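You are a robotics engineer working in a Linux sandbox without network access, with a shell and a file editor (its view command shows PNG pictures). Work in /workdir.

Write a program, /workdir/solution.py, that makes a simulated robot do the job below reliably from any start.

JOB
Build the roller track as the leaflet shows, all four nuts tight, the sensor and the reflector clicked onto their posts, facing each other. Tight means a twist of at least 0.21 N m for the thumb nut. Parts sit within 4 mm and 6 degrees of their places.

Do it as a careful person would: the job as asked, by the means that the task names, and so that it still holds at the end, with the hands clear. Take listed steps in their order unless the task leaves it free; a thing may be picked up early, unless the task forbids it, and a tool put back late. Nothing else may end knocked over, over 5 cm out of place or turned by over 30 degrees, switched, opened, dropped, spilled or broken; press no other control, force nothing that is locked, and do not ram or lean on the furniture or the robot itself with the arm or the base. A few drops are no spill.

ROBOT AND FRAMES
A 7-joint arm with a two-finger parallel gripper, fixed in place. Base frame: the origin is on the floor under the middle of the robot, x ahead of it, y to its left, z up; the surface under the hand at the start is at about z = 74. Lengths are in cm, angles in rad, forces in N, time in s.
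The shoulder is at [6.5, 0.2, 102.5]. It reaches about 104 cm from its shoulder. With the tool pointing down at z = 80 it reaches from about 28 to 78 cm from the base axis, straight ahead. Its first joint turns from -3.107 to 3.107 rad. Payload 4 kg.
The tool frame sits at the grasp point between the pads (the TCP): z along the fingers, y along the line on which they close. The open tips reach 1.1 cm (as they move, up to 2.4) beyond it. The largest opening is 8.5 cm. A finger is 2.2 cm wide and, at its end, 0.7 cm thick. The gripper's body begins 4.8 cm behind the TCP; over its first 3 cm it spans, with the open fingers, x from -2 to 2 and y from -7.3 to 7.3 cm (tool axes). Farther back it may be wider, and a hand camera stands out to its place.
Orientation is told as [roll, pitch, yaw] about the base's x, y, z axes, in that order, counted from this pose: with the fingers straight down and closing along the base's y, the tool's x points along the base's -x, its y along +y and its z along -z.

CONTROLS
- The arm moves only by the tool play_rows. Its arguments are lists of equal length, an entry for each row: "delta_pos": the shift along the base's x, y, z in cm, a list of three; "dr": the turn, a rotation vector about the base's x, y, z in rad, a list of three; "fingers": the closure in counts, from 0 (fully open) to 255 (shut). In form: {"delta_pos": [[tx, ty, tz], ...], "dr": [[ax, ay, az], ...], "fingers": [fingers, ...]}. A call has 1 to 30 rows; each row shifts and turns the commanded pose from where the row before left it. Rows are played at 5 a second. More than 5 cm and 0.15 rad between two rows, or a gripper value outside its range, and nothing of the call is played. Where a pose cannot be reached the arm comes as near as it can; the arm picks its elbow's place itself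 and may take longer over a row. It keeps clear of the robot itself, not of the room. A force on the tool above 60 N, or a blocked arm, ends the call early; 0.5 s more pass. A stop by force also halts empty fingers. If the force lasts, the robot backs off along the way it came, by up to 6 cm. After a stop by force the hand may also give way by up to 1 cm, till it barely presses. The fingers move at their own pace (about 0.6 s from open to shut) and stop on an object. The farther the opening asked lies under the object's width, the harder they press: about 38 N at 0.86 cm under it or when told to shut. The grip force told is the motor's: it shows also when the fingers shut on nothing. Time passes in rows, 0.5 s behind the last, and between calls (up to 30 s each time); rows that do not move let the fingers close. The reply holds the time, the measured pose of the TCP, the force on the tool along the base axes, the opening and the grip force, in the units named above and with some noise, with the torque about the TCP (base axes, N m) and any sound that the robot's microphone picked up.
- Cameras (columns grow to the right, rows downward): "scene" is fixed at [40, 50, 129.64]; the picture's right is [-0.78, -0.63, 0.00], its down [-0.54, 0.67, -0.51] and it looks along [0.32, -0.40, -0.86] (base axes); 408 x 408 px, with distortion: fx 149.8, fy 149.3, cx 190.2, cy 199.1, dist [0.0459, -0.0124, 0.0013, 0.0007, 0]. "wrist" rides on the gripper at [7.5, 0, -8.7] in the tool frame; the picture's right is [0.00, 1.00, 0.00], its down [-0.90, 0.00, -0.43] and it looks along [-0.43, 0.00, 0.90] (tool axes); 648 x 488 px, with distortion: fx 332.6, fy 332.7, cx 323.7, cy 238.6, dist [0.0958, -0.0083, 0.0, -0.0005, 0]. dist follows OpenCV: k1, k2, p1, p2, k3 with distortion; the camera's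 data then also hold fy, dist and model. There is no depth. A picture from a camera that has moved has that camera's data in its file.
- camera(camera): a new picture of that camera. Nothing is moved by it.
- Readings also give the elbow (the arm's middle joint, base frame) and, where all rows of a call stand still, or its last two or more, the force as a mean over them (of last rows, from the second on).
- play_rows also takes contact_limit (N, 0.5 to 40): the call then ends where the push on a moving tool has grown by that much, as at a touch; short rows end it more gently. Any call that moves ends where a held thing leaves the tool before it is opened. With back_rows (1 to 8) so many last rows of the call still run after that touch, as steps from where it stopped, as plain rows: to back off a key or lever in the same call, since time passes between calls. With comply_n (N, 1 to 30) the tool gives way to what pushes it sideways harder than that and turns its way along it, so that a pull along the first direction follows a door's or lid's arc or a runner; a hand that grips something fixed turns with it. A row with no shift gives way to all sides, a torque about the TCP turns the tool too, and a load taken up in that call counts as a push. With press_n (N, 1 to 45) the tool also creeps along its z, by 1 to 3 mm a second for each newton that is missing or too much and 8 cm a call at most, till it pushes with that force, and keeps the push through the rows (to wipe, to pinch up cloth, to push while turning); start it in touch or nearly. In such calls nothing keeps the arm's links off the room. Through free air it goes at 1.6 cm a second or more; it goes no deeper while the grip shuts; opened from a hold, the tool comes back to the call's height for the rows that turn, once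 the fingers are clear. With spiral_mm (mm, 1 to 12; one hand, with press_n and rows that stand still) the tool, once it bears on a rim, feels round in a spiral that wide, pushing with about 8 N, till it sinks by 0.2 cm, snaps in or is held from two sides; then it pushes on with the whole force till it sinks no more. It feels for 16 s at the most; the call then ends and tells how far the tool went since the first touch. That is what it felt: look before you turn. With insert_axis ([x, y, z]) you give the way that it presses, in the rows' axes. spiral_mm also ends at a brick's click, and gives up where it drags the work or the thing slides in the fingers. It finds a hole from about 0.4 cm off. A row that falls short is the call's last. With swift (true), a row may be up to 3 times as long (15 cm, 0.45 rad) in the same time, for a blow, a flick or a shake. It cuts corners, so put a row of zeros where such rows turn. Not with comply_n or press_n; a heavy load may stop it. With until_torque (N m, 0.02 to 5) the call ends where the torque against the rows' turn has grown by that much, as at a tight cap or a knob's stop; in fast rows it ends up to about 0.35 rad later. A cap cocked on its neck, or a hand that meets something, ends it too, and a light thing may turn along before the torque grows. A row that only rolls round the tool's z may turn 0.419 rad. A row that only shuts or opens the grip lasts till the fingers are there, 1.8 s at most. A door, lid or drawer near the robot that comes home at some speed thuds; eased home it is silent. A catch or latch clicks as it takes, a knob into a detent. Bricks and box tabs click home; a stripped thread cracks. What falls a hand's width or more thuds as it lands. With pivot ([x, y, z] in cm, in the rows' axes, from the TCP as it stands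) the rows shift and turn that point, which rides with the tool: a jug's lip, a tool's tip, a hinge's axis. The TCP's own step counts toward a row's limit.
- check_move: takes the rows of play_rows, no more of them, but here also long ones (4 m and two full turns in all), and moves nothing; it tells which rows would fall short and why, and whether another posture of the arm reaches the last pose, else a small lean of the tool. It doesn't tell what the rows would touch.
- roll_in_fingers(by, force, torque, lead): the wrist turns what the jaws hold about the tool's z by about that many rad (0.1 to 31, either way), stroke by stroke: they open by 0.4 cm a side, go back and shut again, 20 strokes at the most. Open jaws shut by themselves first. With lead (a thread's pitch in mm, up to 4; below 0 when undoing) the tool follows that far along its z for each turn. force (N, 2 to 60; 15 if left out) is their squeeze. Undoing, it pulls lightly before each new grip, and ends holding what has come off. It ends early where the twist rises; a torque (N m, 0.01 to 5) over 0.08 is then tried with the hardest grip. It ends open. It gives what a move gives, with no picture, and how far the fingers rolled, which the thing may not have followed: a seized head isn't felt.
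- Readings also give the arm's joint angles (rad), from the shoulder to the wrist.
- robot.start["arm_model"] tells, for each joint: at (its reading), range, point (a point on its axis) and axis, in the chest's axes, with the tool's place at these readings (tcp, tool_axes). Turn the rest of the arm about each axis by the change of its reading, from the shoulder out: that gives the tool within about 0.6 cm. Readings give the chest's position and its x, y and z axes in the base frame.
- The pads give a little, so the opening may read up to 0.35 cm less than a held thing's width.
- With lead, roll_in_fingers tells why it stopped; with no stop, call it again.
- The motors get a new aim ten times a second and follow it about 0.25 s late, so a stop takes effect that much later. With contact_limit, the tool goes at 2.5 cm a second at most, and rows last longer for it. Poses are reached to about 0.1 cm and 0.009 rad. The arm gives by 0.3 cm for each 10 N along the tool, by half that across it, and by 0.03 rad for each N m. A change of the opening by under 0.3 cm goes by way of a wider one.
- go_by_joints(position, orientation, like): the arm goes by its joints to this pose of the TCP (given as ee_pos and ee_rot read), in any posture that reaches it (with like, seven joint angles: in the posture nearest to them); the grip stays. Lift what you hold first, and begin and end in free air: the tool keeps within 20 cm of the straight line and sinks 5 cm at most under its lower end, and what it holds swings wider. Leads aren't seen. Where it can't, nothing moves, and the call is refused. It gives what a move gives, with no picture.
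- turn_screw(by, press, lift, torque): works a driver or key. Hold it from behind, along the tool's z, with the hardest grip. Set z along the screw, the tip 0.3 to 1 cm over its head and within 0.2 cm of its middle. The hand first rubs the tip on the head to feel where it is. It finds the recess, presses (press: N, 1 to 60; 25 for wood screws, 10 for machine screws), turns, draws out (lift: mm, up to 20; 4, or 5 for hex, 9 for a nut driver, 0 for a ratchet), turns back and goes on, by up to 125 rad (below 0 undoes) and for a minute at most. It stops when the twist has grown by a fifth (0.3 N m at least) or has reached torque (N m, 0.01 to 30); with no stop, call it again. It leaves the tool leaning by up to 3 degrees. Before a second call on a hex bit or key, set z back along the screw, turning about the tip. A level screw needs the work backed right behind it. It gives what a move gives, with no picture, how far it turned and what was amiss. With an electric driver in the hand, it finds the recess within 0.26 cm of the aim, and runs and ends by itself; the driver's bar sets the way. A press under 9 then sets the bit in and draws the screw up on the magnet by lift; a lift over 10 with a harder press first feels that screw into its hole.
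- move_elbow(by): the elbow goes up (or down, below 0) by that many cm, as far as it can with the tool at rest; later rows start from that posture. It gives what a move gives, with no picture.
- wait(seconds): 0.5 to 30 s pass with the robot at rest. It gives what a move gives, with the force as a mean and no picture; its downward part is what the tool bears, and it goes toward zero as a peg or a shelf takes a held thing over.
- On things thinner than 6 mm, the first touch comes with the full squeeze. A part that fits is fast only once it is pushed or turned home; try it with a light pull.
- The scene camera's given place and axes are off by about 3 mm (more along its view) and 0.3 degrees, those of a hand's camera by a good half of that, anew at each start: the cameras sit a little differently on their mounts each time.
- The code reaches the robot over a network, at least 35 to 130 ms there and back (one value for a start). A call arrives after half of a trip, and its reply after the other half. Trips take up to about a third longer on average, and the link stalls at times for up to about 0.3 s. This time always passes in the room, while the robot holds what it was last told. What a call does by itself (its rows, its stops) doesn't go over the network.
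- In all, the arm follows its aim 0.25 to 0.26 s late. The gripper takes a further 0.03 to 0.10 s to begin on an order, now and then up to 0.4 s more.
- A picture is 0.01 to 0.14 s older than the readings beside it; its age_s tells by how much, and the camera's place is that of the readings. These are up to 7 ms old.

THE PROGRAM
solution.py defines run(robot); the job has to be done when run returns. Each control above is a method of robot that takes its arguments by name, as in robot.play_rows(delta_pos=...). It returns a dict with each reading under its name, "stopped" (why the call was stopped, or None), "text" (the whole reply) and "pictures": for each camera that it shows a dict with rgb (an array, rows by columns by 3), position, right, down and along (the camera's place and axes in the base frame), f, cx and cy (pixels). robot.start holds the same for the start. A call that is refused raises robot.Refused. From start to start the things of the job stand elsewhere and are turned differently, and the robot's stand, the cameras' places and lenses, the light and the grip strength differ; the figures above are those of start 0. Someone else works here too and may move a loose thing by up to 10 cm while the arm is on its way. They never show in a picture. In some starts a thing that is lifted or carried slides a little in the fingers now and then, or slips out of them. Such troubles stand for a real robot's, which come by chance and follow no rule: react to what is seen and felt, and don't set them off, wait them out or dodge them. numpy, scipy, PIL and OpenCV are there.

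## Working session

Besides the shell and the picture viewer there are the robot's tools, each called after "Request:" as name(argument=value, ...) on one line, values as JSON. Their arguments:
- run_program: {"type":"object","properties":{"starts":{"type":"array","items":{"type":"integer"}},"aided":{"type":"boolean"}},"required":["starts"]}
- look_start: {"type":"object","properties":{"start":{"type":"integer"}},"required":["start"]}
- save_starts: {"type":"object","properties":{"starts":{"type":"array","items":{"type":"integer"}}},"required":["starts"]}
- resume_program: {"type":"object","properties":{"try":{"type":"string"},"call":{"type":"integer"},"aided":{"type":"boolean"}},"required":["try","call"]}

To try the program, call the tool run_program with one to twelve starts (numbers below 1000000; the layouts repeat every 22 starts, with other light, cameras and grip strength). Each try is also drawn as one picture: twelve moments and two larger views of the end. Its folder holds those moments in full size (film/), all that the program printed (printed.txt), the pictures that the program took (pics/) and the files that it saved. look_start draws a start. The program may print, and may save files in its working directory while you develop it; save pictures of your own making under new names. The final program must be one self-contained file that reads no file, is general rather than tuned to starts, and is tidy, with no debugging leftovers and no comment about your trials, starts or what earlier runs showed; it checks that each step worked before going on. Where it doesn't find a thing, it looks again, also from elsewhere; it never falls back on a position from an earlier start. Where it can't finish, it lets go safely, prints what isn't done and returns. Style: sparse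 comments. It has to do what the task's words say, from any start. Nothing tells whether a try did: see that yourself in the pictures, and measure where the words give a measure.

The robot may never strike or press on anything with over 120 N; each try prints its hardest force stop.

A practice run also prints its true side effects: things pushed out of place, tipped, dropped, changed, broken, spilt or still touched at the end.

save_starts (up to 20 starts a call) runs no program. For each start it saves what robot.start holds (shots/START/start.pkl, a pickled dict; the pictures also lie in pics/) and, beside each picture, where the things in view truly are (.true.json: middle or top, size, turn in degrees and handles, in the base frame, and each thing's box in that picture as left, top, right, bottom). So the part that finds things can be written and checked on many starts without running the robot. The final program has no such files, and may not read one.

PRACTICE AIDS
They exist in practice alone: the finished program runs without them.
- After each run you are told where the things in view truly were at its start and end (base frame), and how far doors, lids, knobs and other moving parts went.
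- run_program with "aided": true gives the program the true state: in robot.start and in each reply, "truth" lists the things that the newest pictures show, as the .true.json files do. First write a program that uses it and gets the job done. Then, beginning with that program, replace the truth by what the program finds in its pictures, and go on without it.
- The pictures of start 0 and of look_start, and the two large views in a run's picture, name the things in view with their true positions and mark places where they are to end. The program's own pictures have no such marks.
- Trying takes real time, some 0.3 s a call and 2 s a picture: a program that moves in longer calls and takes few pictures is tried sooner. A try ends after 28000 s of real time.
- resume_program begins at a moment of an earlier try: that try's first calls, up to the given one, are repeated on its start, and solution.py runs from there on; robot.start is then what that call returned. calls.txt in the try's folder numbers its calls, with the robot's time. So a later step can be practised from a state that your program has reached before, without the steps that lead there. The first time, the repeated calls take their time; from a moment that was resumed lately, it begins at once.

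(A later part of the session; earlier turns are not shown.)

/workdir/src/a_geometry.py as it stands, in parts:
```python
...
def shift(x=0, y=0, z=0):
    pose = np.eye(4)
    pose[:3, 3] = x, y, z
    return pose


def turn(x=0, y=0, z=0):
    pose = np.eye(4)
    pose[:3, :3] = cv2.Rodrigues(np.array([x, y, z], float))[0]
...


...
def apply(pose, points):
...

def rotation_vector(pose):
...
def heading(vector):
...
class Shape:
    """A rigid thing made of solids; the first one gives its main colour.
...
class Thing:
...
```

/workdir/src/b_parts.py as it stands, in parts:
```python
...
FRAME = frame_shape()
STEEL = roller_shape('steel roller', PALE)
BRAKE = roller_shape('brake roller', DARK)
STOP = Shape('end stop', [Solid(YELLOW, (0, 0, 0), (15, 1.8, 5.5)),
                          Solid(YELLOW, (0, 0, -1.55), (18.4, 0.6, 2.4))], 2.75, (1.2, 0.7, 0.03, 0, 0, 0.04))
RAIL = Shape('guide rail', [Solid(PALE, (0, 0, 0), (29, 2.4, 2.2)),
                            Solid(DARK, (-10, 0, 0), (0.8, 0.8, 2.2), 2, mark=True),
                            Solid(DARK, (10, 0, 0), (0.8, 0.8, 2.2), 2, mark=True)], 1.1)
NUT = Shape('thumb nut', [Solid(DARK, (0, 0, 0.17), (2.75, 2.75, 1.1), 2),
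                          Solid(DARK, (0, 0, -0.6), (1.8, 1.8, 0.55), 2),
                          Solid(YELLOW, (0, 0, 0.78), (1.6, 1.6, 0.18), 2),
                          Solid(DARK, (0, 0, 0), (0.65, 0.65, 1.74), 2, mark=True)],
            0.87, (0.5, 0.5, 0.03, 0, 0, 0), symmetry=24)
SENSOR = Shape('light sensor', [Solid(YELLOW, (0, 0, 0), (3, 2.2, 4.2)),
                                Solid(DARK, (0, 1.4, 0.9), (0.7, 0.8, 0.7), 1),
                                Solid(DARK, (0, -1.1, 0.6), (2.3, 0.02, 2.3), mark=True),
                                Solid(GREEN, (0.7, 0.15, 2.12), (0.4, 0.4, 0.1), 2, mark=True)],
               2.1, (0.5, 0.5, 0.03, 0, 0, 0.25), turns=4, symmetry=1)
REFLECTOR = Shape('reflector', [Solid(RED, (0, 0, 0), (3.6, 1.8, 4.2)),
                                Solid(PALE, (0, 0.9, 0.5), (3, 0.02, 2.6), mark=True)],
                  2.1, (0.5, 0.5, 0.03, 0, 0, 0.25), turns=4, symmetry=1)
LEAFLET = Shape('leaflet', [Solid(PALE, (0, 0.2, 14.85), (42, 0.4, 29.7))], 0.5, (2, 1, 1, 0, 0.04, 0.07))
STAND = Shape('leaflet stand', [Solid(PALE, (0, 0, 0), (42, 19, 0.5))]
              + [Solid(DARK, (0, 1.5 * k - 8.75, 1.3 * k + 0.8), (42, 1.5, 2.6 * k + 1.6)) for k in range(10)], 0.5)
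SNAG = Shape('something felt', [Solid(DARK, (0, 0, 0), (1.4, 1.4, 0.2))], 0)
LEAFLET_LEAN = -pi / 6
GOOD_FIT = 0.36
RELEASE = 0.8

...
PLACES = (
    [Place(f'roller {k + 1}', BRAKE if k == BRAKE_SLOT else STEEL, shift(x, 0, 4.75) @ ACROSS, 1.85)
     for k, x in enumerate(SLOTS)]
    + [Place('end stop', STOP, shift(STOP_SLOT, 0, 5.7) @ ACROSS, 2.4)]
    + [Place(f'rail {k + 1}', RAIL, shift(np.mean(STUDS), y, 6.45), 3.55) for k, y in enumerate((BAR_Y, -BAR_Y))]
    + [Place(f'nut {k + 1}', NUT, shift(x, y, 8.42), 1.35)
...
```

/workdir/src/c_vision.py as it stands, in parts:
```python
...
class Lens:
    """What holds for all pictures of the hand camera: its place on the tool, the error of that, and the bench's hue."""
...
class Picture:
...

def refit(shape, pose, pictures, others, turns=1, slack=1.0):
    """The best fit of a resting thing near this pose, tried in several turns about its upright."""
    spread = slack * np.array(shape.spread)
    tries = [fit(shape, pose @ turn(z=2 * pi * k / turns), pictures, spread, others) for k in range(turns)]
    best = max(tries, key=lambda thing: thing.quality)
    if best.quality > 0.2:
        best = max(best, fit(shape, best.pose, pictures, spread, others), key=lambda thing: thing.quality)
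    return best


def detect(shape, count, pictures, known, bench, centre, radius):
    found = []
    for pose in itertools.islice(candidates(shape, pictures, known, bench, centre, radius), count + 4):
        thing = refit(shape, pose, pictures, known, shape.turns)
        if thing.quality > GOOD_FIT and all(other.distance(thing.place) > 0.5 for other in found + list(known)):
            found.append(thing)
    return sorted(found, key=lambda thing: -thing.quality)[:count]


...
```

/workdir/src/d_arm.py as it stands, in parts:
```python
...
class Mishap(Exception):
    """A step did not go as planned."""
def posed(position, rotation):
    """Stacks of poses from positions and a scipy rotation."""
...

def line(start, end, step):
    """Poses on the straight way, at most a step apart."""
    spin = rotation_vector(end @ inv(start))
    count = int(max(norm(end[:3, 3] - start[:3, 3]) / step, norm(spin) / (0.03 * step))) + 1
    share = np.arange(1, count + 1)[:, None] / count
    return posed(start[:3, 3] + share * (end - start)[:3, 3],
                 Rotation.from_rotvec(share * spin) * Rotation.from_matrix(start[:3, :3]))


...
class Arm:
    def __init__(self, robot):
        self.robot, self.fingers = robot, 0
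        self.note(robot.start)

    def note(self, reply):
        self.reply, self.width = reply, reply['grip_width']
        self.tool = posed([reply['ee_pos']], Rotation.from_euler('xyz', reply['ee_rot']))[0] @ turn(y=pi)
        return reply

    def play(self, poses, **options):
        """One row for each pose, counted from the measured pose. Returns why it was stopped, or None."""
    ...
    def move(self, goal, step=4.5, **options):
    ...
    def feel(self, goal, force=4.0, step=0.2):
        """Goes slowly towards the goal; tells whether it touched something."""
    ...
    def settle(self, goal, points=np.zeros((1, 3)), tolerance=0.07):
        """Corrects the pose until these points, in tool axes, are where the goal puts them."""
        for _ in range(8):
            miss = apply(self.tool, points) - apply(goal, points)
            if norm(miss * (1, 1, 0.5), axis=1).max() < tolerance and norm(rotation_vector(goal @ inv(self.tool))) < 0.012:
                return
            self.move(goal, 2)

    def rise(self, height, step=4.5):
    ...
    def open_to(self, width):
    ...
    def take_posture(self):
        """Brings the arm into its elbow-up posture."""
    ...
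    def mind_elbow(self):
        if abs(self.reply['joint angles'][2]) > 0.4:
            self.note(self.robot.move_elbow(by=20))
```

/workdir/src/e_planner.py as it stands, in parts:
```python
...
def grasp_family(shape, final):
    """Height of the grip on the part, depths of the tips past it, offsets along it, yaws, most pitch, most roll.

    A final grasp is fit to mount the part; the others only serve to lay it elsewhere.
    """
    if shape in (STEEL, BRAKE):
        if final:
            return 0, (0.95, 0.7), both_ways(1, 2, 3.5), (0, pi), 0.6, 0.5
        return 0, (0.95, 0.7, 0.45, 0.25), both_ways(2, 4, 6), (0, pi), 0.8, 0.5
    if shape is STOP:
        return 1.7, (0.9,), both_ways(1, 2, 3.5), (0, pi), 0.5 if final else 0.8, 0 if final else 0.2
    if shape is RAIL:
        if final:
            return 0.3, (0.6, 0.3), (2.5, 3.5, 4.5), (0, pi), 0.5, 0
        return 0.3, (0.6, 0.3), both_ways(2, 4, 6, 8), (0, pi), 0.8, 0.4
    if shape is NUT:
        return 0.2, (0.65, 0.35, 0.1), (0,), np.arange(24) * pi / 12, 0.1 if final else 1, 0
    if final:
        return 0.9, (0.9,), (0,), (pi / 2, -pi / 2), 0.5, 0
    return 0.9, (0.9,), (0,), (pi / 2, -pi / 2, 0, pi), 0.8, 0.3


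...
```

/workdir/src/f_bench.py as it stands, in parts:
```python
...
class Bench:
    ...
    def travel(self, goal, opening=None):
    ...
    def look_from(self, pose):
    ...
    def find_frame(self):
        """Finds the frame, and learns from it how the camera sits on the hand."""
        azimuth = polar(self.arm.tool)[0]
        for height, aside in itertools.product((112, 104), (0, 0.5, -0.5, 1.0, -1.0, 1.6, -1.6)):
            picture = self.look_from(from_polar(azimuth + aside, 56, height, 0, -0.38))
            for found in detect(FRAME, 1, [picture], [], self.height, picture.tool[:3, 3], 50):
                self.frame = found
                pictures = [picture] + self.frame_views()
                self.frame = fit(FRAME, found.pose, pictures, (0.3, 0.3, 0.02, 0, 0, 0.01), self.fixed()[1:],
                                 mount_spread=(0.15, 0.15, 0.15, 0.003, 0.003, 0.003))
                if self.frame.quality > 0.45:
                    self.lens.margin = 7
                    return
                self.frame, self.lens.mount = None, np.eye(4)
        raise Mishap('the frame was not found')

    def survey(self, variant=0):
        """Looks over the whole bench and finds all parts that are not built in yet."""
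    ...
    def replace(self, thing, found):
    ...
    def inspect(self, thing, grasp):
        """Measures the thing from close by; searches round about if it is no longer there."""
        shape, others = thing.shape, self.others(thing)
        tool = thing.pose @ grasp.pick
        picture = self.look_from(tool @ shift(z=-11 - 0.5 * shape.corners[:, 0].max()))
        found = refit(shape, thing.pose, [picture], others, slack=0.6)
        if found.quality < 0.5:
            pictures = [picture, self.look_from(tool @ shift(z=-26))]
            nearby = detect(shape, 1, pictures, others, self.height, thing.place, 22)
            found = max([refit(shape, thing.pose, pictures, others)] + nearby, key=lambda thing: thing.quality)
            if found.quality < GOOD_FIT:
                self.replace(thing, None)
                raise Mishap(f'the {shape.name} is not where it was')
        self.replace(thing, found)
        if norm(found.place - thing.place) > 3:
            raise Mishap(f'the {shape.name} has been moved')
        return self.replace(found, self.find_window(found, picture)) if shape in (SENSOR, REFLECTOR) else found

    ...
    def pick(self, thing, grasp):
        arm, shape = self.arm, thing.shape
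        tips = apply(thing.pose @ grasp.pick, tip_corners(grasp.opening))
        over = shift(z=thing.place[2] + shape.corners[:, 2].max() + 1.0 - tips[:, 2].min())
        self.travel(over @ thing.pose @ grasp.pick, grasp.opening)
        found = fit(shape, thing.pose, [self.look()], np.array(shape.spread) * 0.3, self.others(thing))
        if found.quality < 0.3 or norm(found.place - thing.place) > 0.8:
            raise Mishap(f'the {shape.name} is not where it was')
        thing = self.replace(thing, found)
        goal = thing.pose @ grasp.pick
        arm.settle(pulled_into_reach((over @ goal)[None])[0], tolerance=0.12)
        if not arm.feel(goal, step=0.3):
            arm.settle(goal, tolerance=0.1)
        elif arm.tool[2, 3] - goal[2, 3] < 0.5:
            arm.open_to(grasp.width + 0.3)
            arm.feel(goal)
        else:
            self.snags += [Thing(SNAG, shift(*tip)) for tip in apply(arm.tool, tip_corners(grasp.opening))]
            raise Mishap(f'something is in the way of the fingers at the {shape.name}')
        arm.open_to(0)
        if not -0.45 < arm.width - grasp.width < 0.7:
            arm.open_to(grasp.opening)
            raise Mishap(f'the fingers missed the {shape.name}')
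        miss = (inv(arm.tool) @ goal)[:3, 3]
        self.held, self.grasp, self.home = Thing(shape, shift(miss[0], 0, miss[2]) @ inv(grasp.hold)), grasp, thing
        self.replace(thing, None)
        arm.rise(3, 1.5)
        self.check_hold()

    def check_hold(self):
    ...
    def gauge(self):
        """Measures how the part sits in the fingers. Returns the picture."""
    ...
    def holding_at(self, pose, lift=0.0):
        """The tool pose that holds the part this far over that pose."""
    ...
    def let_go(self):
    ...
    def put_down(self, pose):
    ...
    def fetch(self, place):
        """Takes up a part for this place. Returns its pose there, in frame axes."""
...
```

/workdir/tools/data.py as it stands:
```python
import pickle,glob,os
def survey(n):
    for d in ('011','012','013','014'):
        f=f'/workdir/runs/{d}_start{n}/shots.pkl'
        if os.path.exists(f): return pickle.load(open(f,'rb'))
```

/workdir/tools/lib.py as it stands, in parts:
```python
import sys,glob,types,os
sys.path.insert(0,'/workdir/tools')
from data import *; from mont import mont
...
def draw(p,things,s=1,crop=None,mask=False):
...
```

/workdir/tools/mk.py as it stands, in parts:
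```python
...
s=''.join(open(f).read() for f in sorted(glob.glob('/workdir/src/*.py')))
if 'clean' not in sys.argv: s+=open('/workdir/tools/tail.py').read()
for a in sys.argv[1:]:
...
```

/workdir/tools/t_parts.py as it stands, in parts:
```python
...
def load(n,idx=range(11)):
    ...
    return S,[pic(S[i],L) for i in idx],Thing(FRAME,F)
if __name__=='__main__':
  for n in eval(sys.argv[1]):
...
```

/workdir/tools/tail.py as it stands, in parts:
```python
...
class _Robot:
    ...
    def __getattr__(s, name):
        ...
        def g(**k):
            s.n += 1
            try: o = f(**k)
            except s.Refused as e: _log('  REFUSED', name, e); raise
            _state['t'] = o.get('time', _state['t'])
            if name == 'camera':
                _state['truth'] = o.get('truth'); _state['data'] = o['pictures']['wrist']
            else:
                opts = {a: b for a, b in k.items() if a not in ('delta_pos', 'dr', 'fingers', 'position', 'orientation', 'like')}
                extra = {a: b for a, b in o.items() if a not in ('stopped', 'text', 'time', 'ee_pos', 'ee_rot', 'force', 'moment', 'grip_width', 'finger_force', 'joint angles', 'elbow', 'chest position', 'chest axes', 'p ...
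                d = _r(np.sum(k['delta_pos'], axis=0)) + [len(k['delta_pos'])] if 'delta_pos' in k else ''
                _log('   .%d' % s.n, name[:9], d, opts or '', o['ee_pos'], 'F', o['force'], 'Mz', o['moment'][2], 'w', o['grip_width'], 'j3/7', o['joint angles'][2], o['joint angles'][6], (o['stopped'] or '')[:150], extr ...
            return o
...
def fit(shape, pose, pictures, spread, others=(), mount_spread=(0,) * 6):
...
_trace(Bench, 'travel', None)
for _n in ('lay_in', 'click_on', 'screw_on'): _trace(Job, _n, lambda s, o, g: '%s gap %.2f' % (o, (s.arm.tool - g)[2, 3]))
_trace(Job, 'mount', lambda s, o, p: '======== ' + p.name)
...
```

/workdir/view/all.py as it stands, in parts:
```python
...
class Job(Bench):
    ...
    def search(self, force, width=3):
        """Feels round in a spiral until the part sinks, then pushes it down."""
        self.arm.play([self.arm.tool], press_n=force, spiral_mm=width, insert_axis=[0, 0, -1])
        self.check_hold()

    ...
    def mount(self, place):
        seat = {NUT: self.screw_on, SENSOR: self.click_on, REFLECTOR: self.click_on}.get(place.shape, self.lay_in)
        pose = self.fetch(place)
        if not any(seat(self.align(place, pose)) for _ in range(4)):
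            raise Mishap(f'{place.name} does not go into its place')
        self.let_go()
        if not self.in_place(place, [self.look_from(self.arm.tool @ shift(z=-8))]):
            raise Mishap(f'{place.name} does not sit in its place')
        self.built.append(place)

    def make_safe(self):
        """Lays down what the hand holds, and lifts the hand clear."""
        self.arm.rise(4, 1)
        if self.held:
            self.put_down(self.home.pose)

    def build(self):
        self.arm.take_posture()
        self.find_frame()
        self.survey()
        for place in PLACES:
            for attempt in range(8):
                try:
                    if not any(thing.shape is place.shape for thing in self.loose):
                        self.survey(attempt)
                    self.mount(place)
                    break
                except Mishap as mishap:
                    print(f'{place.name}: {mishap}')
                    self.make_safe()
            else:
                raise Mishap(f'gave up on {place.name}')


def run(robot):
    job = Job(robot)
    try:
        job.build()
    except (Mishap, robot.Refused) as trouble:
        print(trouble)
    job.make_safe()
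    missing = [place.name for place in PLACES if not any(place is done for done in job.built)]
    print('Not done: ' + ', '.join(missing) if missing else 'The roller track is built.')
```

```bash
cd /workdir && cat > tools/runlib.py <<'EOF'
from lib import *
SHN={s.name:s for s in (STEEL,BRAKE,STOP,RAIL,NUT,SENSOR,REFLECTOR,FRAME,STAND,LEAFLET,SNAG)}
def stream(f):
    out=[]
    with open(f,'rb') as h:
        while True:
            try: out.append(pickle.load(h))
            except Exception: return out
class Run:
    def __init__(s,name):
        s.dir=glob.glob(f'/workdir/runs/{name}')[0]; s.P=stream(s.dir+'/pics.pkl'); s.F=stream(s.dir+'/fits.pkl')
    def pic(s,n,lens=None):
        r=s.P[n]; d=dict(r['data']); d['rgb']=cv2.imdecode(d['rgb'],1)[...,::-1]
        if lens is None: lens=Lens(None); lens.__dict__.update(r['lens'])
        p=Picture(d,lens,r['width']); p.raw=d['rgb']; p.truth=r['truth']; p.number=n; p.known=s.things(r['known']); p.t=r['t']; return p
    def pics(s,ns):
        lens=Lens(None); lens.__dict__.update(s.P[ns[-1]]['lens']); return [s.pic(n,lens) for n in ns]
    def things(s,l): return [Thing(SHN[a],b) for a,b in l]
def label(im,t):
    im=np.ascontiguousarray(im); cv2.putText(im,str(t),(4,16),0,.5,(0,0,0),3); cv2.putText(im,str(t),(4,16),0,.5,(0,255,255),1); return im
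def sheet(ims,cols,name='view/v.png'):
    h=max(i.shape[0] for i in ims); w=max(i.shape[1] for i in ims); rows=-(-len(ims)//cols); o=np.zeros((rows*h,cols*w,3),np.uint8)
    for k,i in enumerate(ims): o[k//cols*h:k//cols*h+i.shape[0],k%cols*w:k%cols*w+i.shape[1]]=i
    cv2.imwrite('/workdir/'+name,o)
if __name__=='__main__':
    # runlib.py RUN "[pic numbers]" [scale] [cols] : pictures with the last fit made on each
    R=Run(sys.argv[1]); ims=[]; s=float(sys.argv[3]) if len(sys.argv)>3 else 1
    for n in eval(sys.argv[2]):
        p=R.pic(n); F=[f for f in R.F if n in f['pics']]
        T=[Thing(SHN[f['shape']],f['found']) for f in F] if 'raw' not in sys.argv else []
        if 'known' in sys.argv: T=[t for t in p.known if t.shape is not STAND]
        ims.append(label(draw(p,T,s),f"{n} t{p.t:.0f} "+' '.join(f['who'] for f in F)))
    sheet(ims,int(sys.argv[4]) if len(sys.argv)>4 and sys.argv[4].isdigit() else 2)
EOF
grep "fit in_place\|fit align" runs/013_start1/log.txt | cut -c1-200
```

```text
  140.1   fit align frame pic [20] q 0.54 [55.58, 16.98, 74.07] moved [0.0, 0.08, 0.0] [0.0, 0.0, 0.001] err [0.08, -0.12, 0.07] yaw -91.0 tilt 0
  159.8   fit in_place steel roller pic [21] q 0.63 [55.33, 30.93, 78.77] moved [-0.35, 0.05, -0.05] [0.0, -0.015, 0.001] err [-0.17, -0.07, -0.03] yaw 0.0 tilt 0
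  177.6   fit align frame pic [24] q 0.53 [55.55, 17.02, 74.07] moved [-0.04, -0.04, 0.0] [0.0, 0.0, -0.001] err [0.05, -0.08, 0.07] yaw -91.0 tilt 0
  187.6   fit in_place steel roller pic [25] q 0.64 [55.57, 31.0, 78.87] moved [-0.09, 0.08, 0.05] [-0.0, -0.03, -0.002] err [-0.13, 0.0, 0.07] yaw -1.0 tilt 1
  206.4   fit align frame pic [28] q 0.47 [55.57, 17.0, 74.08] moved [0.02, 0.03, 0.01] [0.0, 0.0, 0.001] err [0.07, -0.1, 0.08] yaw -91.0 tilt 0
  230.3   fit in_place steel roller pic [29] q 0.54 [55.64, 25.94, 78.76] moved [0.0, 0.04, -0.08] [0.0, 0.005, -0.003] err [-0.06, -0.06, -0.04] yaw -1.0 tilt 0
  249.5   fit align frame pic [32] q 0.28 [55.49, 17.02, 74.1] moved [-0.01, -0.08, 0.01] [0.0, 0.0, -0.001] err [-0.01, -0.08, 0.1] yaw -91.0 tilt 0
  281.4   fit align frame pic [36] q 0.28 [55.48, 17.01, 74.11] moved [-0.0, -0.09, 0.02] [0.0, 0.0, 0.0] err [-0.02, -0.09, 0.11] yaw -91.0 tilt 0
  312.8   fit align frame pic [40] q 0.30 [55.5, 17.03, 74.1] moved [-0.03, -0.07, 0.02] [0.0, 0.0, -0.001] err [0.0, -0.07, 0.1] yaw -91.0 tilt 0
  323.3   fit in_place steel roller pic [41] q 0.52 [55.34, 20.89, 78.61] moved [-0.18, -0.05, -0.24] [0.0, -0.003, -0.001] err [-0.16, -0.01, -0.19] yaw 0.0 tilt 0
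  344.9   fit align frame pic [45] q 0.46 [55.47, 17.05, 74.11] moved [-0.02, -0.03, 0.01] [0.0, 0.0, -0.001] err [-0.03, -0.05, 0.11] yaw -91.0 tilt 0
  361.4   fit in_place steel roller pic [46] q 0.49 [55.37, 15.88, 78.64] moved [-0.09, -0.07, -0.22] [0.0, -0.009, -0.001] err [-0.13, -0.02, -0.16] yaw 179.0 tilt 0
  383.2   fit align frame pic [49] q 0.55 [55.48, 17.03, 74.12] moved [0.02, 0.01, 0.01] [0.0, 0.0, 0.001] err [-0.02, -0.07, 0.12] yaw -91.0 tilt 0
  397.5   fit in_place brake roller pic [50] q 0.51 [55.21, 10.86, 78.64] moved [-0.22, -0.08, -0.23] [0.0, -0.012, -0.003] err [-0.19, -0.04, -0.16] yaw -1.0 tilt 0
  414.4   fit align frame pic [53] q 0.54 [55.51, 17.04, 74.12] moved [-0.0, 0.02, 0.01] [0.0, 0.0, -0.0] err [0.01, -0.06, 0.12] yaw -91.0 tilt 0
  424.8   fit in_place brake roller pic [54] q 0.51 [55.56, 10.85, 78.87] moved [0.11, -0.09, -0.0] [0.001, 0.027, -0.004] err [0.16, -0.05, 0.07] yaw -1.0 tilt 15
  445.4   fit align frame pic [57] q 0.37 [55.43, 17.02, 74.12] moved [0.01, -0.08, -0.01] [0.0, 0.0, 0.0] err [-0.07, -0.08, 0.12] yaw -91.0 tilt 0
  458.4   fit in_place steel roller pic [58] q 0.43 [55.4, 6.28, 79.48] moved [0.06, 0.36, 0.61] [0.001, -0.004, 0.003] err [-0.1, 0.38, 0.68] yaw -1.0 tilt 0
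```

```bash
cd /workdir && OMP_NUM_THREADS=1 python tools/runlib.py 013_start1 "[32,58,44,16]" 1.4 2
```

```text
(no output)
```

View /workdir/view/v.png

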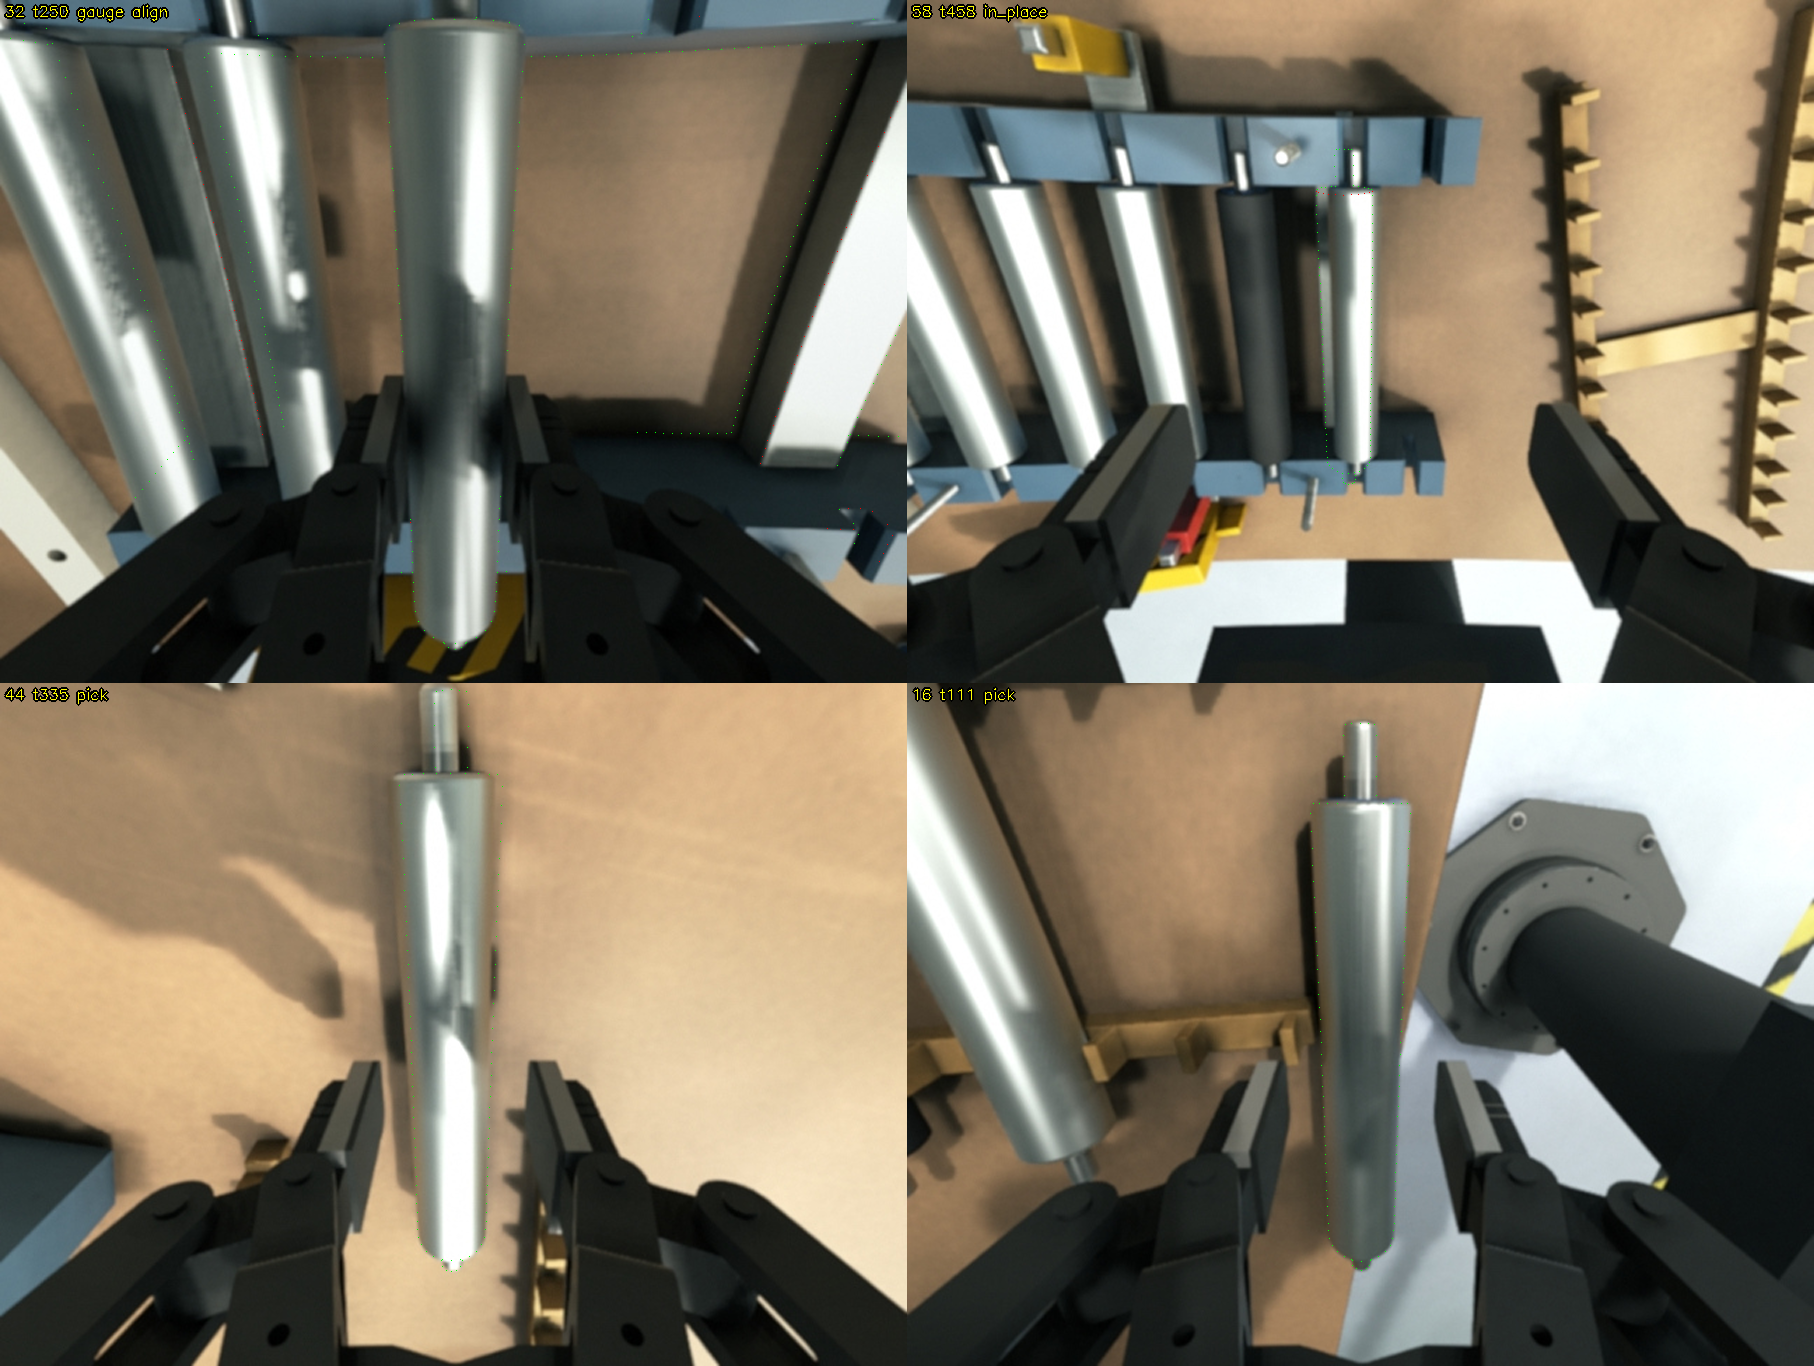

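```bash
cd /workdir && ls runs/010_start0 runs/009_start0; grep -n -i "roll\|snap\|heard" runs/010_start0/printed.txt runs/010_start0/log.txt 2>/dev/null | cut -c1-420 | head -40
```

```text
runs/009_start0:
calls.txt
film
film.png
pics
printed.txt
solution.py

runs/010_start0:
calls.txt
film
film.png
pics
printed.txt
shots.pkl
solution.py
runs/010_start0/printed.txt:7:roll p [-0.02 -0.05  1.06] F [0.2, 0.1, -1.4] M [0.01, 0.02, 0.01] w 0.0 30.3 the grip shut on nothing {'mean force': [0.0, -0.1, -0.06], 'fingers rolled': 4.014, 'strokes': 2}
runs/010_start0/printed.txt:20:fingers rolled: 4.014
runs/010_start0/printed.txt:25:roll p [-0.18  0.05  1.2 ] F [0.7, -0.2, -0.6] M [-0.01, 0.02, 0.02] w 4.17 0.1  {'mean force': [-0.04, 0.03, 0.01], 'fingers rolled': 14.992, 'strokes': 6}
runs/010_start0/printed.txt:27:roll p [-0.15  0.06  1.06] F [0.5, 0.5, -0.9] M [0.0, 0.01, -0.01] w 4.17 0.0  {'mean force': [-0.12, -0.02, -0.09], 'fingers rolled': 13.439, 'strokes': 5}
runs/010_start0/printed.txt:29:roll p [-0.13  0.01  1.  ] F [0.2, -0.1, -0.3] M [0.01, 0.02, 0.02] w 4.1 0.1 the twist at the wrist rose to the torque asked for {'mean force': [0.06, 0.2, -0.05], 'fingers rolled': 12.741, 'strokes': 7}
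runs/010_start0/printed.txt:32:down p [-0.03  0.03  0.71] F [0.0, -0.4, 0.6] M [0.02, -0.07, -0.02] w 1.79 37.9 stopped in row 5: the force on the tool changed by as much a {'heard': 'snap', 'stopped in row 5': "the force on the tool changed by as much as was asked; the commanded pose now lies on the row's line, as far along as the tool got"}
runs/010_start0/printed.txt:50:press p [ 0.19 -0.05  0.66] F [1.8, -0.4, 1.0] M [-0.07, 0.0, 0.05] w 2.9 37.5 stopped in row 10: the force on the tool changed by as much  {'heard': 'snap', 'stopped in row 10': "the force on the tool changed by as much as was asked; the commanded pose now lies on the row's line, as far along as the tool got"}
runs/010_start0/printed.txt:63:heard: snap
```

```bash
cd /workdir && awk '$1>140 && $1<160 || $1>206 && $1<226' runs/013_start1/log.txt | cut -c1-330 | head -50
```

```text
  140.1    .58 play_rows [11.03, 46.2, 2.99, 20]  [55.84, 31.08, 83.83] F [-0.2, -0.6, -1.7] Mz 0.0 w 2.47 j3/7 -0.033 -0.586  {"joints allow a turn about the tool's z of": [2.967, -4.189]}
  140.1   pic 20
  140.1   fit gauge steel roller pic [20] q 0.79 [55.76, 31.01, 82.63] moved [0.04, -0.05, 0.19] [-0.0, 0.029, 0.001] err [-0.04, -0.09, 0.13] yaw -1.0 tilt 1
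  140.1   fit align frame pic [20] q 0.54 [55.58, 16.98, 74.07] moved [0.0, 0.08, 0.0] [0.0, 0.0, 0.001] err [0.08, -0.12, 0.07] yaw -91.0 tilt 0
  141.0    .60 play_rows [-0.08, -0.25, -1.59, 1]  [55.73, 30.69, 82.34] F [0.7, -0.4, -1.5] Mz 0.03 w 2.47 j3/7 -0.045 -0.56  {"joints allow a turn about the tool's z of": [2.967, -4.189]}
  141.9    .61 play_rows [0.03, 0.14, -0.1, 1]  [55.81, 30.83, 82.19] F [0.0, -1.0, -1.0] Mz -0.02 w 2.47 j3/7 -0.037 -0.574  {"joints allow a turn about the tool's z of": [2.967, -4.189]}
  144.6    .62 play_rows [-0.05, 0.0, -2.35, 12] {'contact_limit': 4.0} [55.63, 30.9, 80.5] F [0.0, 2.1, -1.9] Mz -0.03 w 2.47 j3/7 -0.047 -0.562 stopped in row 11: the force on the tool changed by as much as was asked; the commanded pose now lies on the row's line, as far along as the tool got {"joints allow a turn about the to
  154.8    .63 play_rows [0.0, 0.0, 0.0, 1] {'press_n': 9, 'spiral_mm': 3, 'insert_axis': [0, 0, -1]} [55.55, 30.91, 80.11] F [0.5, 1.4, -1.7] Mz -0.09 w 2.46 j3/7 -0.035 -0.567 stopped in row 1: it sank and bears again, or is held from two sides; the commanded pose is now the measured one {'mean force': [-0.51, 0.17, 5.8], "joi
  154.8 > lay_in True gap 0.07
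  155.8    .64 play_rows [0.0, 0.0, 0.0, 1]  [55.56, 30.94, 80.13] F [0.4, 0.0, -0.2] Mz 0.04 w 3.26 j3/7 -0.037 -0.564  {'mean force': [0.25, 0.19, -0.37], "joints allow a turn about the tool's z of": [3.142, -4.189]}
  157.3    .65 play_rows [0.0, 0.0, 4.0, 5]  [55.49, 30.87, 84.1] F [-0.7, 0.2, 0.1] Mz 0.01 w 3.26 j3/7 -0.038 -0.562  {"joints allow a turn about the tool's z of": [2.967, -4.189]}
  159.8    .66 play_rows [0.08, -0.02, 8.0, 7]  [55.46, 30.88, 92.16] F [-0.1, 0.8, 0.4] Mz 0.03 w 8.51 j3/7 -0.038 -0.56  {'mean force': [-0.11, 0.08, 0.68], "joints allow a turn about the tool's z of": [2.967, -4.189]}
  159.8   pic 21
  159.8   fit in_place steel roller pic [21] q 0.63 [55.33, 30.93, 78.77] moved [-0.35, 0.05, -0.05] [0.0, -0.015, 0.001] err [-0.17, -0.07, -0.03] yaw 0.0 tilt 0
  159.8 !! mount roller 1 does not sit in its place
  206.4    .96 play_rows [0.23, 38.45, 3.1, 17]  [55.79, 26.25, 83.88] F [0.6, 0.9, -2.7] Mz 0.0 w 2.43 j3/7 -0.016 -0.515  {"joints allow a turn about the tool's z of": [3.142, -4.189]}
  206.4   pic 28
  206.4   fit gauge steel roller pic [28] q 0.70 [55.91, 26.2, 82.41] moved [-0.04, -0.06, 0.05] [-0.0, 0.001, -0.0] err [-0.09, 0.0, 0.01] yaw -1.0 tilt 1
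  206.4   fit align frame pic [28] q 0.47 [55.57, 17.0, 74.08] moved [0.02, 0.03, 0.01] [0.0, 0.0, 0.001] err [0.07, -0.1, 0.08] yaw -91.0 tilt 0
  207.6    .98 play_rows [-0.27, -0.41, -1.36, 1]  [55.45, 26.03, 82.66] F [0.8, 0.2, -1.1] Mz -0.01 w 2.43 j3/7 -0.026 -0.497  {"joints allow a turn about the tool's z of": [3.142, -4.189]}
  208.5    .99 play_rows [0.07, -0.19, -0.14, 1]  [55.42, 25.73, 82.61] F [-0.2, -0.5, -1.4] Mz 0.03 w 2.43 j3/7 -0.023 -0.497  {"joints allow a turn about the tool's z of": [3.316, -4.189]}
  209.3    .100 play_rows [0.1, 0.11, -0.09, 1]  [55.59, 25.8, 82.48] F [0.0, 1.0, -1.0] Mz -0.04 w 2.43 j3/7 -0.026 -0.494  {"joints allow a turn about the tool's z of": [3.142, -4.189]}
  210.0    .101 play_rows [-0.07, 0.04, 0.04, 1]  [55.39, 25.71, 82.59] F [-0.7, 0.1, -1.8] Mz 0.0 w 2.43 j3/7 -0.016 -0.511  {"joints allow a turn about the tool's z of": [3.142, -4.189]}
  210.8    .102 play_rows [0.13, 0.13, -0.07, 1]  [55.53, 25.89, 82.42] F [0.2, -1.1, -1.2] Mz -0.02 w 2.43 j3/7 -0.023 -0.499  {"joints allow a turn about the tool's z of": [3.316, -4.189]}
  211.5    .103 play_rows [-0.01, -0.05, 0.1, 1]  [55.44, 25.77, 82.49] F [0.4, -0.1, -1.2] Mz -0.02 w 2.43 j3/7 -0.026 -0.494  {"joints allow a turn about the tool's z of": [3.142, -4.189]}
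  212.3    .104 play_rows [0.08, 0.07, 0.03, 1]  [55.53, 25.91, 82.49] F [-0.3, 0.6, -1.5] Mz -0.05 w 2.43 j3/7 -0.023 -0.499  {"joints allow a turn about the tool's z of": [3.142, -4.189]}
  213.1    .105 play_rows [-0.01, -0.07, 0.03, 1]  [55.56, 25.69, 82.55] F [-0.1, 0.7, -2.0] Mz -0.02 w 2.43 j3/7 -0.026 -0.492  {"joints allow a turn about the tool's z of": [3.142, -4.189]}
  215.9    .106 play_rows [-0.04, 0.15, -2.43, 13] {'contact_limit': 4.0} [55.48, 25.9, 80.73] F [0.6, 2.5, -1.9] Mz -0.03 w 2.43 j3/7 -0.019 -0.504 stopped in row 12: the force on the tool changed by as much as was asked; the commanded pose now lies on the row's line, as far along as the tool got {"joints allow a turn about the
  225.3    .107 play_rows [0.0, 0.0, 0.0, 1] {'press_n': 9, 'spiral_mm': 3, 'insert_axis': [0, 0, -1]} [55.52, 26.01, 80.26] F [-0.2, 0.6, -0.2] Mz 0.0 w 2.43 j3/7 -0.005 -0.518 stopped in row 1: it sank and bears again, or is held from two sides; the commanded pose is now the measured one {'mean force': [-0.83, 2.1, 6.21], "joi
  225.3 > lay_in True gap -0.06
```

```bash
cd /workdir && python - <<'EOF'
import re
def sub(f,a,b,n=1):
    s=open(f).read(); assert s.count(a)>=1,(f,a); open(f,'w').write(s.replace(a,b) if n==0 else s.replace(a,b,n))
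f='src/d_arm.py'
sub(f,"        self.robot, self.fingers = robot, 0\n","        self.robot, self.fingers, self.sounds = robot, 0, ''\n")
sub(f,"        self.reply, self.width = reply, reply['grip_width']\n","        self.reply, self.width = reply, reply['grip_width']\n        self.sounds += str(reply.get('heard') or '')\n")
sub(f,"""        for _ in range(8):
            miss =""","""        for share in (1, 1, 0.6, 0.5, 0.5, 0.4, 0.4, 0.4):
            miss =""")
sub(f,"            self.move(goal, 2)\n","            self.move(between(self.tool, goal, [share])[0], 2)\n")
sub(f,'''def line(start, end, step):
    """Poses on the straight way, at most a step apart."""
    spin = rotation_vector(end @ inv(start))
    count = int(max(norm(end[:3, 3] - start[:3, 3]) / step, norm(spin) / (0.03 * step))) + 1
    share = np.arange(1, count + 1)[:, None] / count
    return posed(start[:3, 3] + share * (end - start)[:3, 3],
                 Rotation.from_rotvec(share * spin) * Rotation.from_matrix(start[:3, :3]))
''','''def between(start, end, shares):
    spins = Rotation.from_rotvec(np.outer(shares, rotation_vector(end @ inv(start))))
    return posed(start[:3, 3] + np.outer(shares, (end - start)[:3, 3]), spins * Rotation.from_matrix(start[:3, :3]))


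def line(start, end, step):
    """Poses on the straight way, at most a step apart."""
    count = int(max(norm((end - start)[:3, 3]), norm(rotation_vector(end @ inv(start))) / 0.03) / step) + 1
    return between(start, end, np.arange(1, count + 1) / count)
''')
sub(f,"[2]) > 0.4:","[2]) > 0.9:")
f='src/c_vision.py'
sub(f,'''        best = max(best, fit(shape, best.pose, pictures, spread, others), key=lambda thing: thing.quality)
    return best
''','''        best = max(best, fit(shape, best.pose, pictures, spread, others), key=lambda thing: thing.quality)
    return best


def levelled(thing, bench):
    """A roller put exactly on the bench or on its rack, if it lies about there."""
    for rest in ROLLER_RESTS if thing.shape in ROLLERS else ():
        if abs(thing.place[2] - bench - rest) < 0.4 and abs(thing.pose[2, 0]) < 0.04:
            return Thing(thing.shape, shift(*thing.place[:2], bench + rest) @ turn(z=heading(thing.pose[:, 0])), thing.quality)
    return thing
''')
sub(f,"            found.append(thing)\n","            found.append(levelled(thing, bench))\n")
sub(f,'''def refit(shape, pose, pictures, others, turns=1, slack=1.0):
    """The best fit of a resting thing near this pose, tried in several turns about its upright."""
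    spread = slack * np.array(shape.spread)''','''def refit(shape, pose, pictures, others, turns=1, slack=1.0):
    """The best fit of a resting thing near this pose, tried in several turns about its upright."""
    spread = np.multiply(slack, shape.spread)''')
f='src/b_parts.py'
sub(f,"STOP = Shape(","ROLLERS, ROLLER_RESTS = (STEEL, BRAKE), (1.25, 2.4)\nSTOP = Shape(")
sub(f,"GOOD_FIT = 0.36\n","GOOD_FIT, POOR_FIT = 0.36, 0.22\nLEVEL = np.array([1, 1, 0.15, 1, 0.15, 1])\n")
sub('src/e_planner.py',"shape in (STEEL, BRAKE)","shape in ROLLERS",0)
f='src/f_bench.py'
sub(f,"shape in (STEEL, BRAKE)","shape in ROLLERS",0)
sub(f,"others, slack=0.6)\n        if found.quality < 0.5:","others, slack=0.6 * LEVEL)\n        if found.quality < 0.45:")
sub(f,"[refit(shape, thing.pose, pictures, others)] + nearby","[levelled(refit(shape, thing.pose, pictures, others), self.height)] + nearby")
sub(f,"np.array(shape.spread) * 0.3, self.others(thing))\n        if found.quality < 0.3 or","0.3 * LEVEL * shape.spread, self.others(thing))\n        if found.quality < POOR_FIT or")
sub(f,"(0.3, 0.3, 0.02, 0, 0, 0.01)","(0.3, 0.3, 0, 0, 0, 0.01)")
sub(f,"                self.frame = fit(FRAME, found.pose, pictures,","                self.frame = fit(FRAME, shift(z=self.height - found.place[2]) @ found.pose, pictures,\n                                ")
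EOF
cat > src/g_job.py <<'EOF'
# ---------------------------------------------------------------- the job

class Job(Bench):
    def align(self, place, pose):
        """Holds the part just over its entry, measuring it and the frame in one picture. Returns its pose when home."""
        self.travel(self.holding_at(self.frame.pose @ pose, place.entry + 1.8))
        picture = self.gauge()
        others = self.others()[1:] + [Thing(place.shape, picture.tool @ self.held.pose)]
        frame = fit(FRAME, self.frame.pose, [picture], (0.1, 0.1, 0, 0, 0, 0.003), others)
        home = (frame if frame.quality > POOR_FIT else self.frame).pose @ pose
        ends = np.outer((-0.7, 0.7), X) * place.shape.corners[:, 0].max()
        self.arm.settle(self.holding_at(home, place.entry + 0.35), apply(self.held.pose, ends))
        self.check_hold()
        return home

    def gap(self, home):
        return apply(self.arm.tool, self.held.place)[2] - home[2, 3]

    def search(self, force, width=3):
        """Feels round in a spiral until the part sinks, then pushes it down."""
        self.arm.play([self.arm.tool], press_n=force, spiral_mm=width, insert_axis=[0, 0, -1])
        self.check_hold()

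    def lay_in(self, home):
        self.arm.feel(self.holding_at(home, -0.2))
        if self.gap(home) > 0.3:
            self.search(9)
        return self.gap(home) < 0.3

    def click_on(self, home):
        arm = self.arm
        arm.sounds = ''
        arm.feel(self.holding_at(home, 0.3))
        self.search(20)
        if self.gap(home) > 0.45 and 'snap' not in arm.sounds:
            return False
        arm.play([arm.tool])
        return arm.feel(shift(z=0.8) @ arm.tool, 4, 0.08)

    def screw_on(self, home):
        arm = self.arm
        arm.feel(self.holding_at(home, 0.4), 3)
        self.search(6)
        if not 0.25 < self.gap(home) < 1.1:
            return False
        self.held = None
        arm.open_to(self.grasp.width + RELEASE)
        reach = (arm.tool[2, 3] - home[2, 3]) / arm.tool[2, 2]
        arm.settle(shift(*(home[:3, 3] + reach * arm.tool[:3, 2] - arm.tool[:3, 3])) @ arm.tool)
        for _ in range(6):
            reply = arm.note(self.robot.roll_in_fingers(by=15, force=15, torque=0.3, lead=1))
            if 'twist' in (reply['stopped'] or '') or arm.width < 2:
                break
        arm.open_to(0)
        arm.move(arm.tool @ turn(z=0.15), 0.4, until_torque=0.25)
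        return True

    def seen_at(self, place, pictures):
        """How well the pictures show the part at its place."""
        home = self.frame.pose @ place.pose
        others = [other for other in self.others() if norm(other.place - home[:3, 3]) > 0.1]
        return fit(place.shape, home, pictures, (0.15, 0.1, 0.1, 0, 0.01, 0.01), others).quality

    def check_place(self, place):
        for back in (8, 14):
            picture = self.look_from(self.arm.tool @ shift(z=-back))
            frame = fit(FRAME, self.frame.pose, [picture], (0.3, 0.3, 0, 0, 0, 0.01), self.others()[1:])
            if frame.quality > GOOD_FIT and abs(apply(frame.pose, FRAME.corners) - apply(self.frame.pose, FRAME.corners)).max() > 0.25:
                self.frame = frame
            if self.seen_at(place, [picture]) > POOR_FIT:
                return
        raise Mishap(f'{place.name} does not sit in its place')

    def mount(self, place):
        seat = {NUT: self.screw_on, SENSOR: self.click_on, REFLECTOR: self.click_on}.get(place.shape, self.lay_in)
        pose = self.fetch(place)
        if not any(seat(self.align(place, pose)) for _ in range(4)):
            raise Mishap(f'{place.name} does not go into its place')
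        self.let_go()
        self.check_place(place)
        self.built.append(place)

    def make_safe(self):
        """Lays down what the hand holds, and lifts the hand clear."""
        self.arm.rise(4, 1)
        if self.held:
            self.put_down(self.home.pose)

    def build(self):
        self.arm.take_posture()
        self.find_frame()
        self.survey()
        for place in PLACES:
            for attempt in range(5):
                try:
                    if not any(thing.shape is place.shape for thing in self.loose):
                        self.survey(attempt)
                    self.mount(place)
                    break
                except Mishap as mishap:
                    print(f'{place.name}: {mishap}')
                    self.make_safe()
            else:
                raise Mishap(f'gave up on {place.name}')


def run(robot):
    job = Job(robot)
    try:
        job.build()
    except (Mishap, robot.Refused) as trouble:
        print(trouble)
    job.make_safe()
    missing = [place.name for place in PLACES if not any(place is done for done in job.built)]
    print('Not done: ' + ', '.join(missing) if missing else 'The roller track is built.')


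EOF
python - <<'EOF'
def sub(f,a,b):
    s=open(f).read(); assert a in s,(f,a); open(f,'w').write(s.replace(a,b))
f='/workdir/tools/tail.py'
sub(f,"'%s gap %.2f' % (o, (s.arm.tool - g)[2, 3])","'%s gap %s %s' % (o, s.held and round(s.gap(g), 2), s.arm.sounds)")
sub(f,"not a.startswith(('stopped in', 'joints allow'))","not a.startswith(('stopped in', 'joints allow')) and 'joints allow' not in a")
sub(f,"(o['stopped'] or '')[:150]","(o['stopped'] or '').replace('the force on the tool changed by as much as was asked; the commanded pose now lies on the row\\'s line, as far along as the tool got', 'TOUCH')[:250]")
EOF
grep -n "joints allow" tools/tail.py | cut -c1-80; python tools/mk.py
```

```text
21:                extra = {a: b for a, b in o.items() if a not in ('stopped', '
1265 lines
```

Request:
run_program(starts=[1,5], aided=true)

```text
start 1: the program ran to its end; ended at 1486 s after 422 calls; force stops 0; side effects: none; picture: runs/014_start1/film.png
truly, at the start (base frame, cm): track frame middle [55.5, 17.1, 78.4], turned -91.0 degrees; steel roller middle [34.5, -11.1, 75.2], turned -81.0 degrees; steel roller middle [44.7, -15.2, 76.4], turned -76.0 degrees; steel roller middle [55.4, -12.6, 76.4], turned -76.0 degrees; steel roller middle [60.8, -11.2, 76.4], turned -76.0 degrees; brake roller middle [50.1, -13.9, 76.4], turned -76.0 degrees; steel roller middle [72.3, -9.7, 75.2], turned -166.0 degrees; guide rail middle [53.1, 41.1, 75.1], turned 12.0 degrees; guide rail middle [62.1, 49.8, 75.1], turned -7.0 degrees; end stop middle [37.6, 23.5, 76.7], turned 9.0 degrees; thumb nut middle [44.3, 55.9, 74.9], turned -88.0 degrees; thumb nut middle [75.5, 39.2, 74.9], turned 108.0 degrees; thumb nut middle [73.2, 28.2, 74.9],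 turned 47.0 degrees; thumb nut middle [61.3, 72.6, 74.9], turned 80.0 degrees; light sensor middle [65.9, 59.2, 76.1], turned -41.0 degrees; reflector middle [43.6, 60.9, 76.1], turned 177.0 degrees
truly, at the end (base frame, cm): track frame middle [55.5, 17.1, 78.4], turned -91.0 degrees; steel roller middle [55.5, 6.0, 78.8], turned -1.0 degrees; steel roller middle [55.4, 26.0, 78.8], turned -1.0 degrees; steel roller middle [55.6, 20.9, 78.8], turned -1.0 degrees; steel roller middle [55.5, 16.0, 78.8], turned -1.0 degrees; brake roller middle [55.5, 10.9, 78.8], turned 0.0 degrees; steel roller middle [55.7, 30.9, 78.8], turned 179.0 degrees; guide rail middle [64.7, 18.5, 80.5], turned 89.0 degrees; guide rail middle [46.4, 18.5, 80.5], turned -90.0 degrees; end stop middle [55.4, 2.7, 79.7], turned -90.0 degrees; thumb nut middle [64.7, 28.4, 82.5], turned -159.0 degrees; thumb nut middle [46.5, 28.6, 82.5], turned 82.0 degrees; thumb nut middle [64.5, 8.4, 82.5], turned 5.0 degrees; thumb nut middle [46.3, 8.6, 82.5], turned -24.0 degrees; light sensor middle [68.2, 16.4, 82.9], turned -91.0 degrees; reflector middle [43.1, 16.6, 82.9], turned -91.0 degrees
roller 2: something is in the way of the fingers at the steel roller
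The roller track is built.

start 5: the program ran to its end; ended at 1462 s after 370 calls; force stops 0; side effects: none; picture: runs/014_start5/film.png
truly, at the start (base frame, cm): track frame middle [67.8, 1.9, 78.4], turned -91.0 degrees; steel roller middle [45.3, -15.1, 75.2], turned 92.0 degrees; steel roller middle [56.9, -25.5, 76.4], turned -93.0 degrees; steel roller middle [67.9, -26.1, 76.4], turned -93.0 degrees; steel roller middle [72.8, -36.1, 76.0], turned 87.0 degrees; brake roller middle [62.4, -25.8, 76.4], turned -93.0 degrees; steel roller middle [78.9, -26.7, 76.4], turned -93.0 degrees; guide rail middle [56.0, 23.2, 75.1], turned 5.0 degrees; guide rail middle [59.9, 28.3, 75.1], turned 0.0 degrees; end stop middle [45.3, 5.3, 76.7], turned 24.0 degrees; thumb nut middle [49.7, 43.4, 74.9], turned -144.0 degrees; thumb nut middle [47.1, 37.5, 74.9], turned 139.0 degrees; thumb nut middle [64.5, 34.9, 74.9], turned -65.0 degrees; thumb nut middle [78.7, 29.6, 74.9], turned 85.0 degrees; light sensor middle [76.0, 23.2, 76.1], turned -127.0 degrees; reflector middle [50.0, 52.8, 76.1], turned 131.0 degrees
truly, at the end (base frame, cm): track frame middle [67.7, 1.9, 78.4], turned -91.0 degrees; steel roller middle [68.2, 15.8, 78.8], turned 179.0 degrees; steel roller middle [67.8, 10.8, 78.8], turned -2.0 degrees; steel roller middle [68.0, 5.8, 78.8], turned -1.0 degrees; steel roller middle [67.8, 0.9, 78.8], turned 179.0 degrees; brake roller middle [67.8, -4.2, 78.8], turned -1.0 degrees; steel roller middle [67.6, -9.1, 78.8], turned -1.0 degrees; guide rail middle [58.7, 3.4, 80.5], turned 88.0 degrees; guide rail middle [76.8, 3.2, 80.5], turned 88.0 degrees; end stop middle [67.4, -12.5, 79.7], turned 89.0 degrees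; thumb nut middle [77.1, 13.1, 82.5], turned 159.0 degrees; thumb nut middle [58.9, 13.5, 82.5], turned 79.0 degrees; thumb nut middle [76.6, -6.9, 82.5], turned -120.0 degrees; thumb nut middle [58.4, -6.5, 82.5], turned 9.0 degrees; light sensor middle [80.5, 1.0, 82.9], turned -92.0 degrees; reflector middle [55.3, 1.6, 82.9], turned -91.0 degrees
The roller track is built.
```

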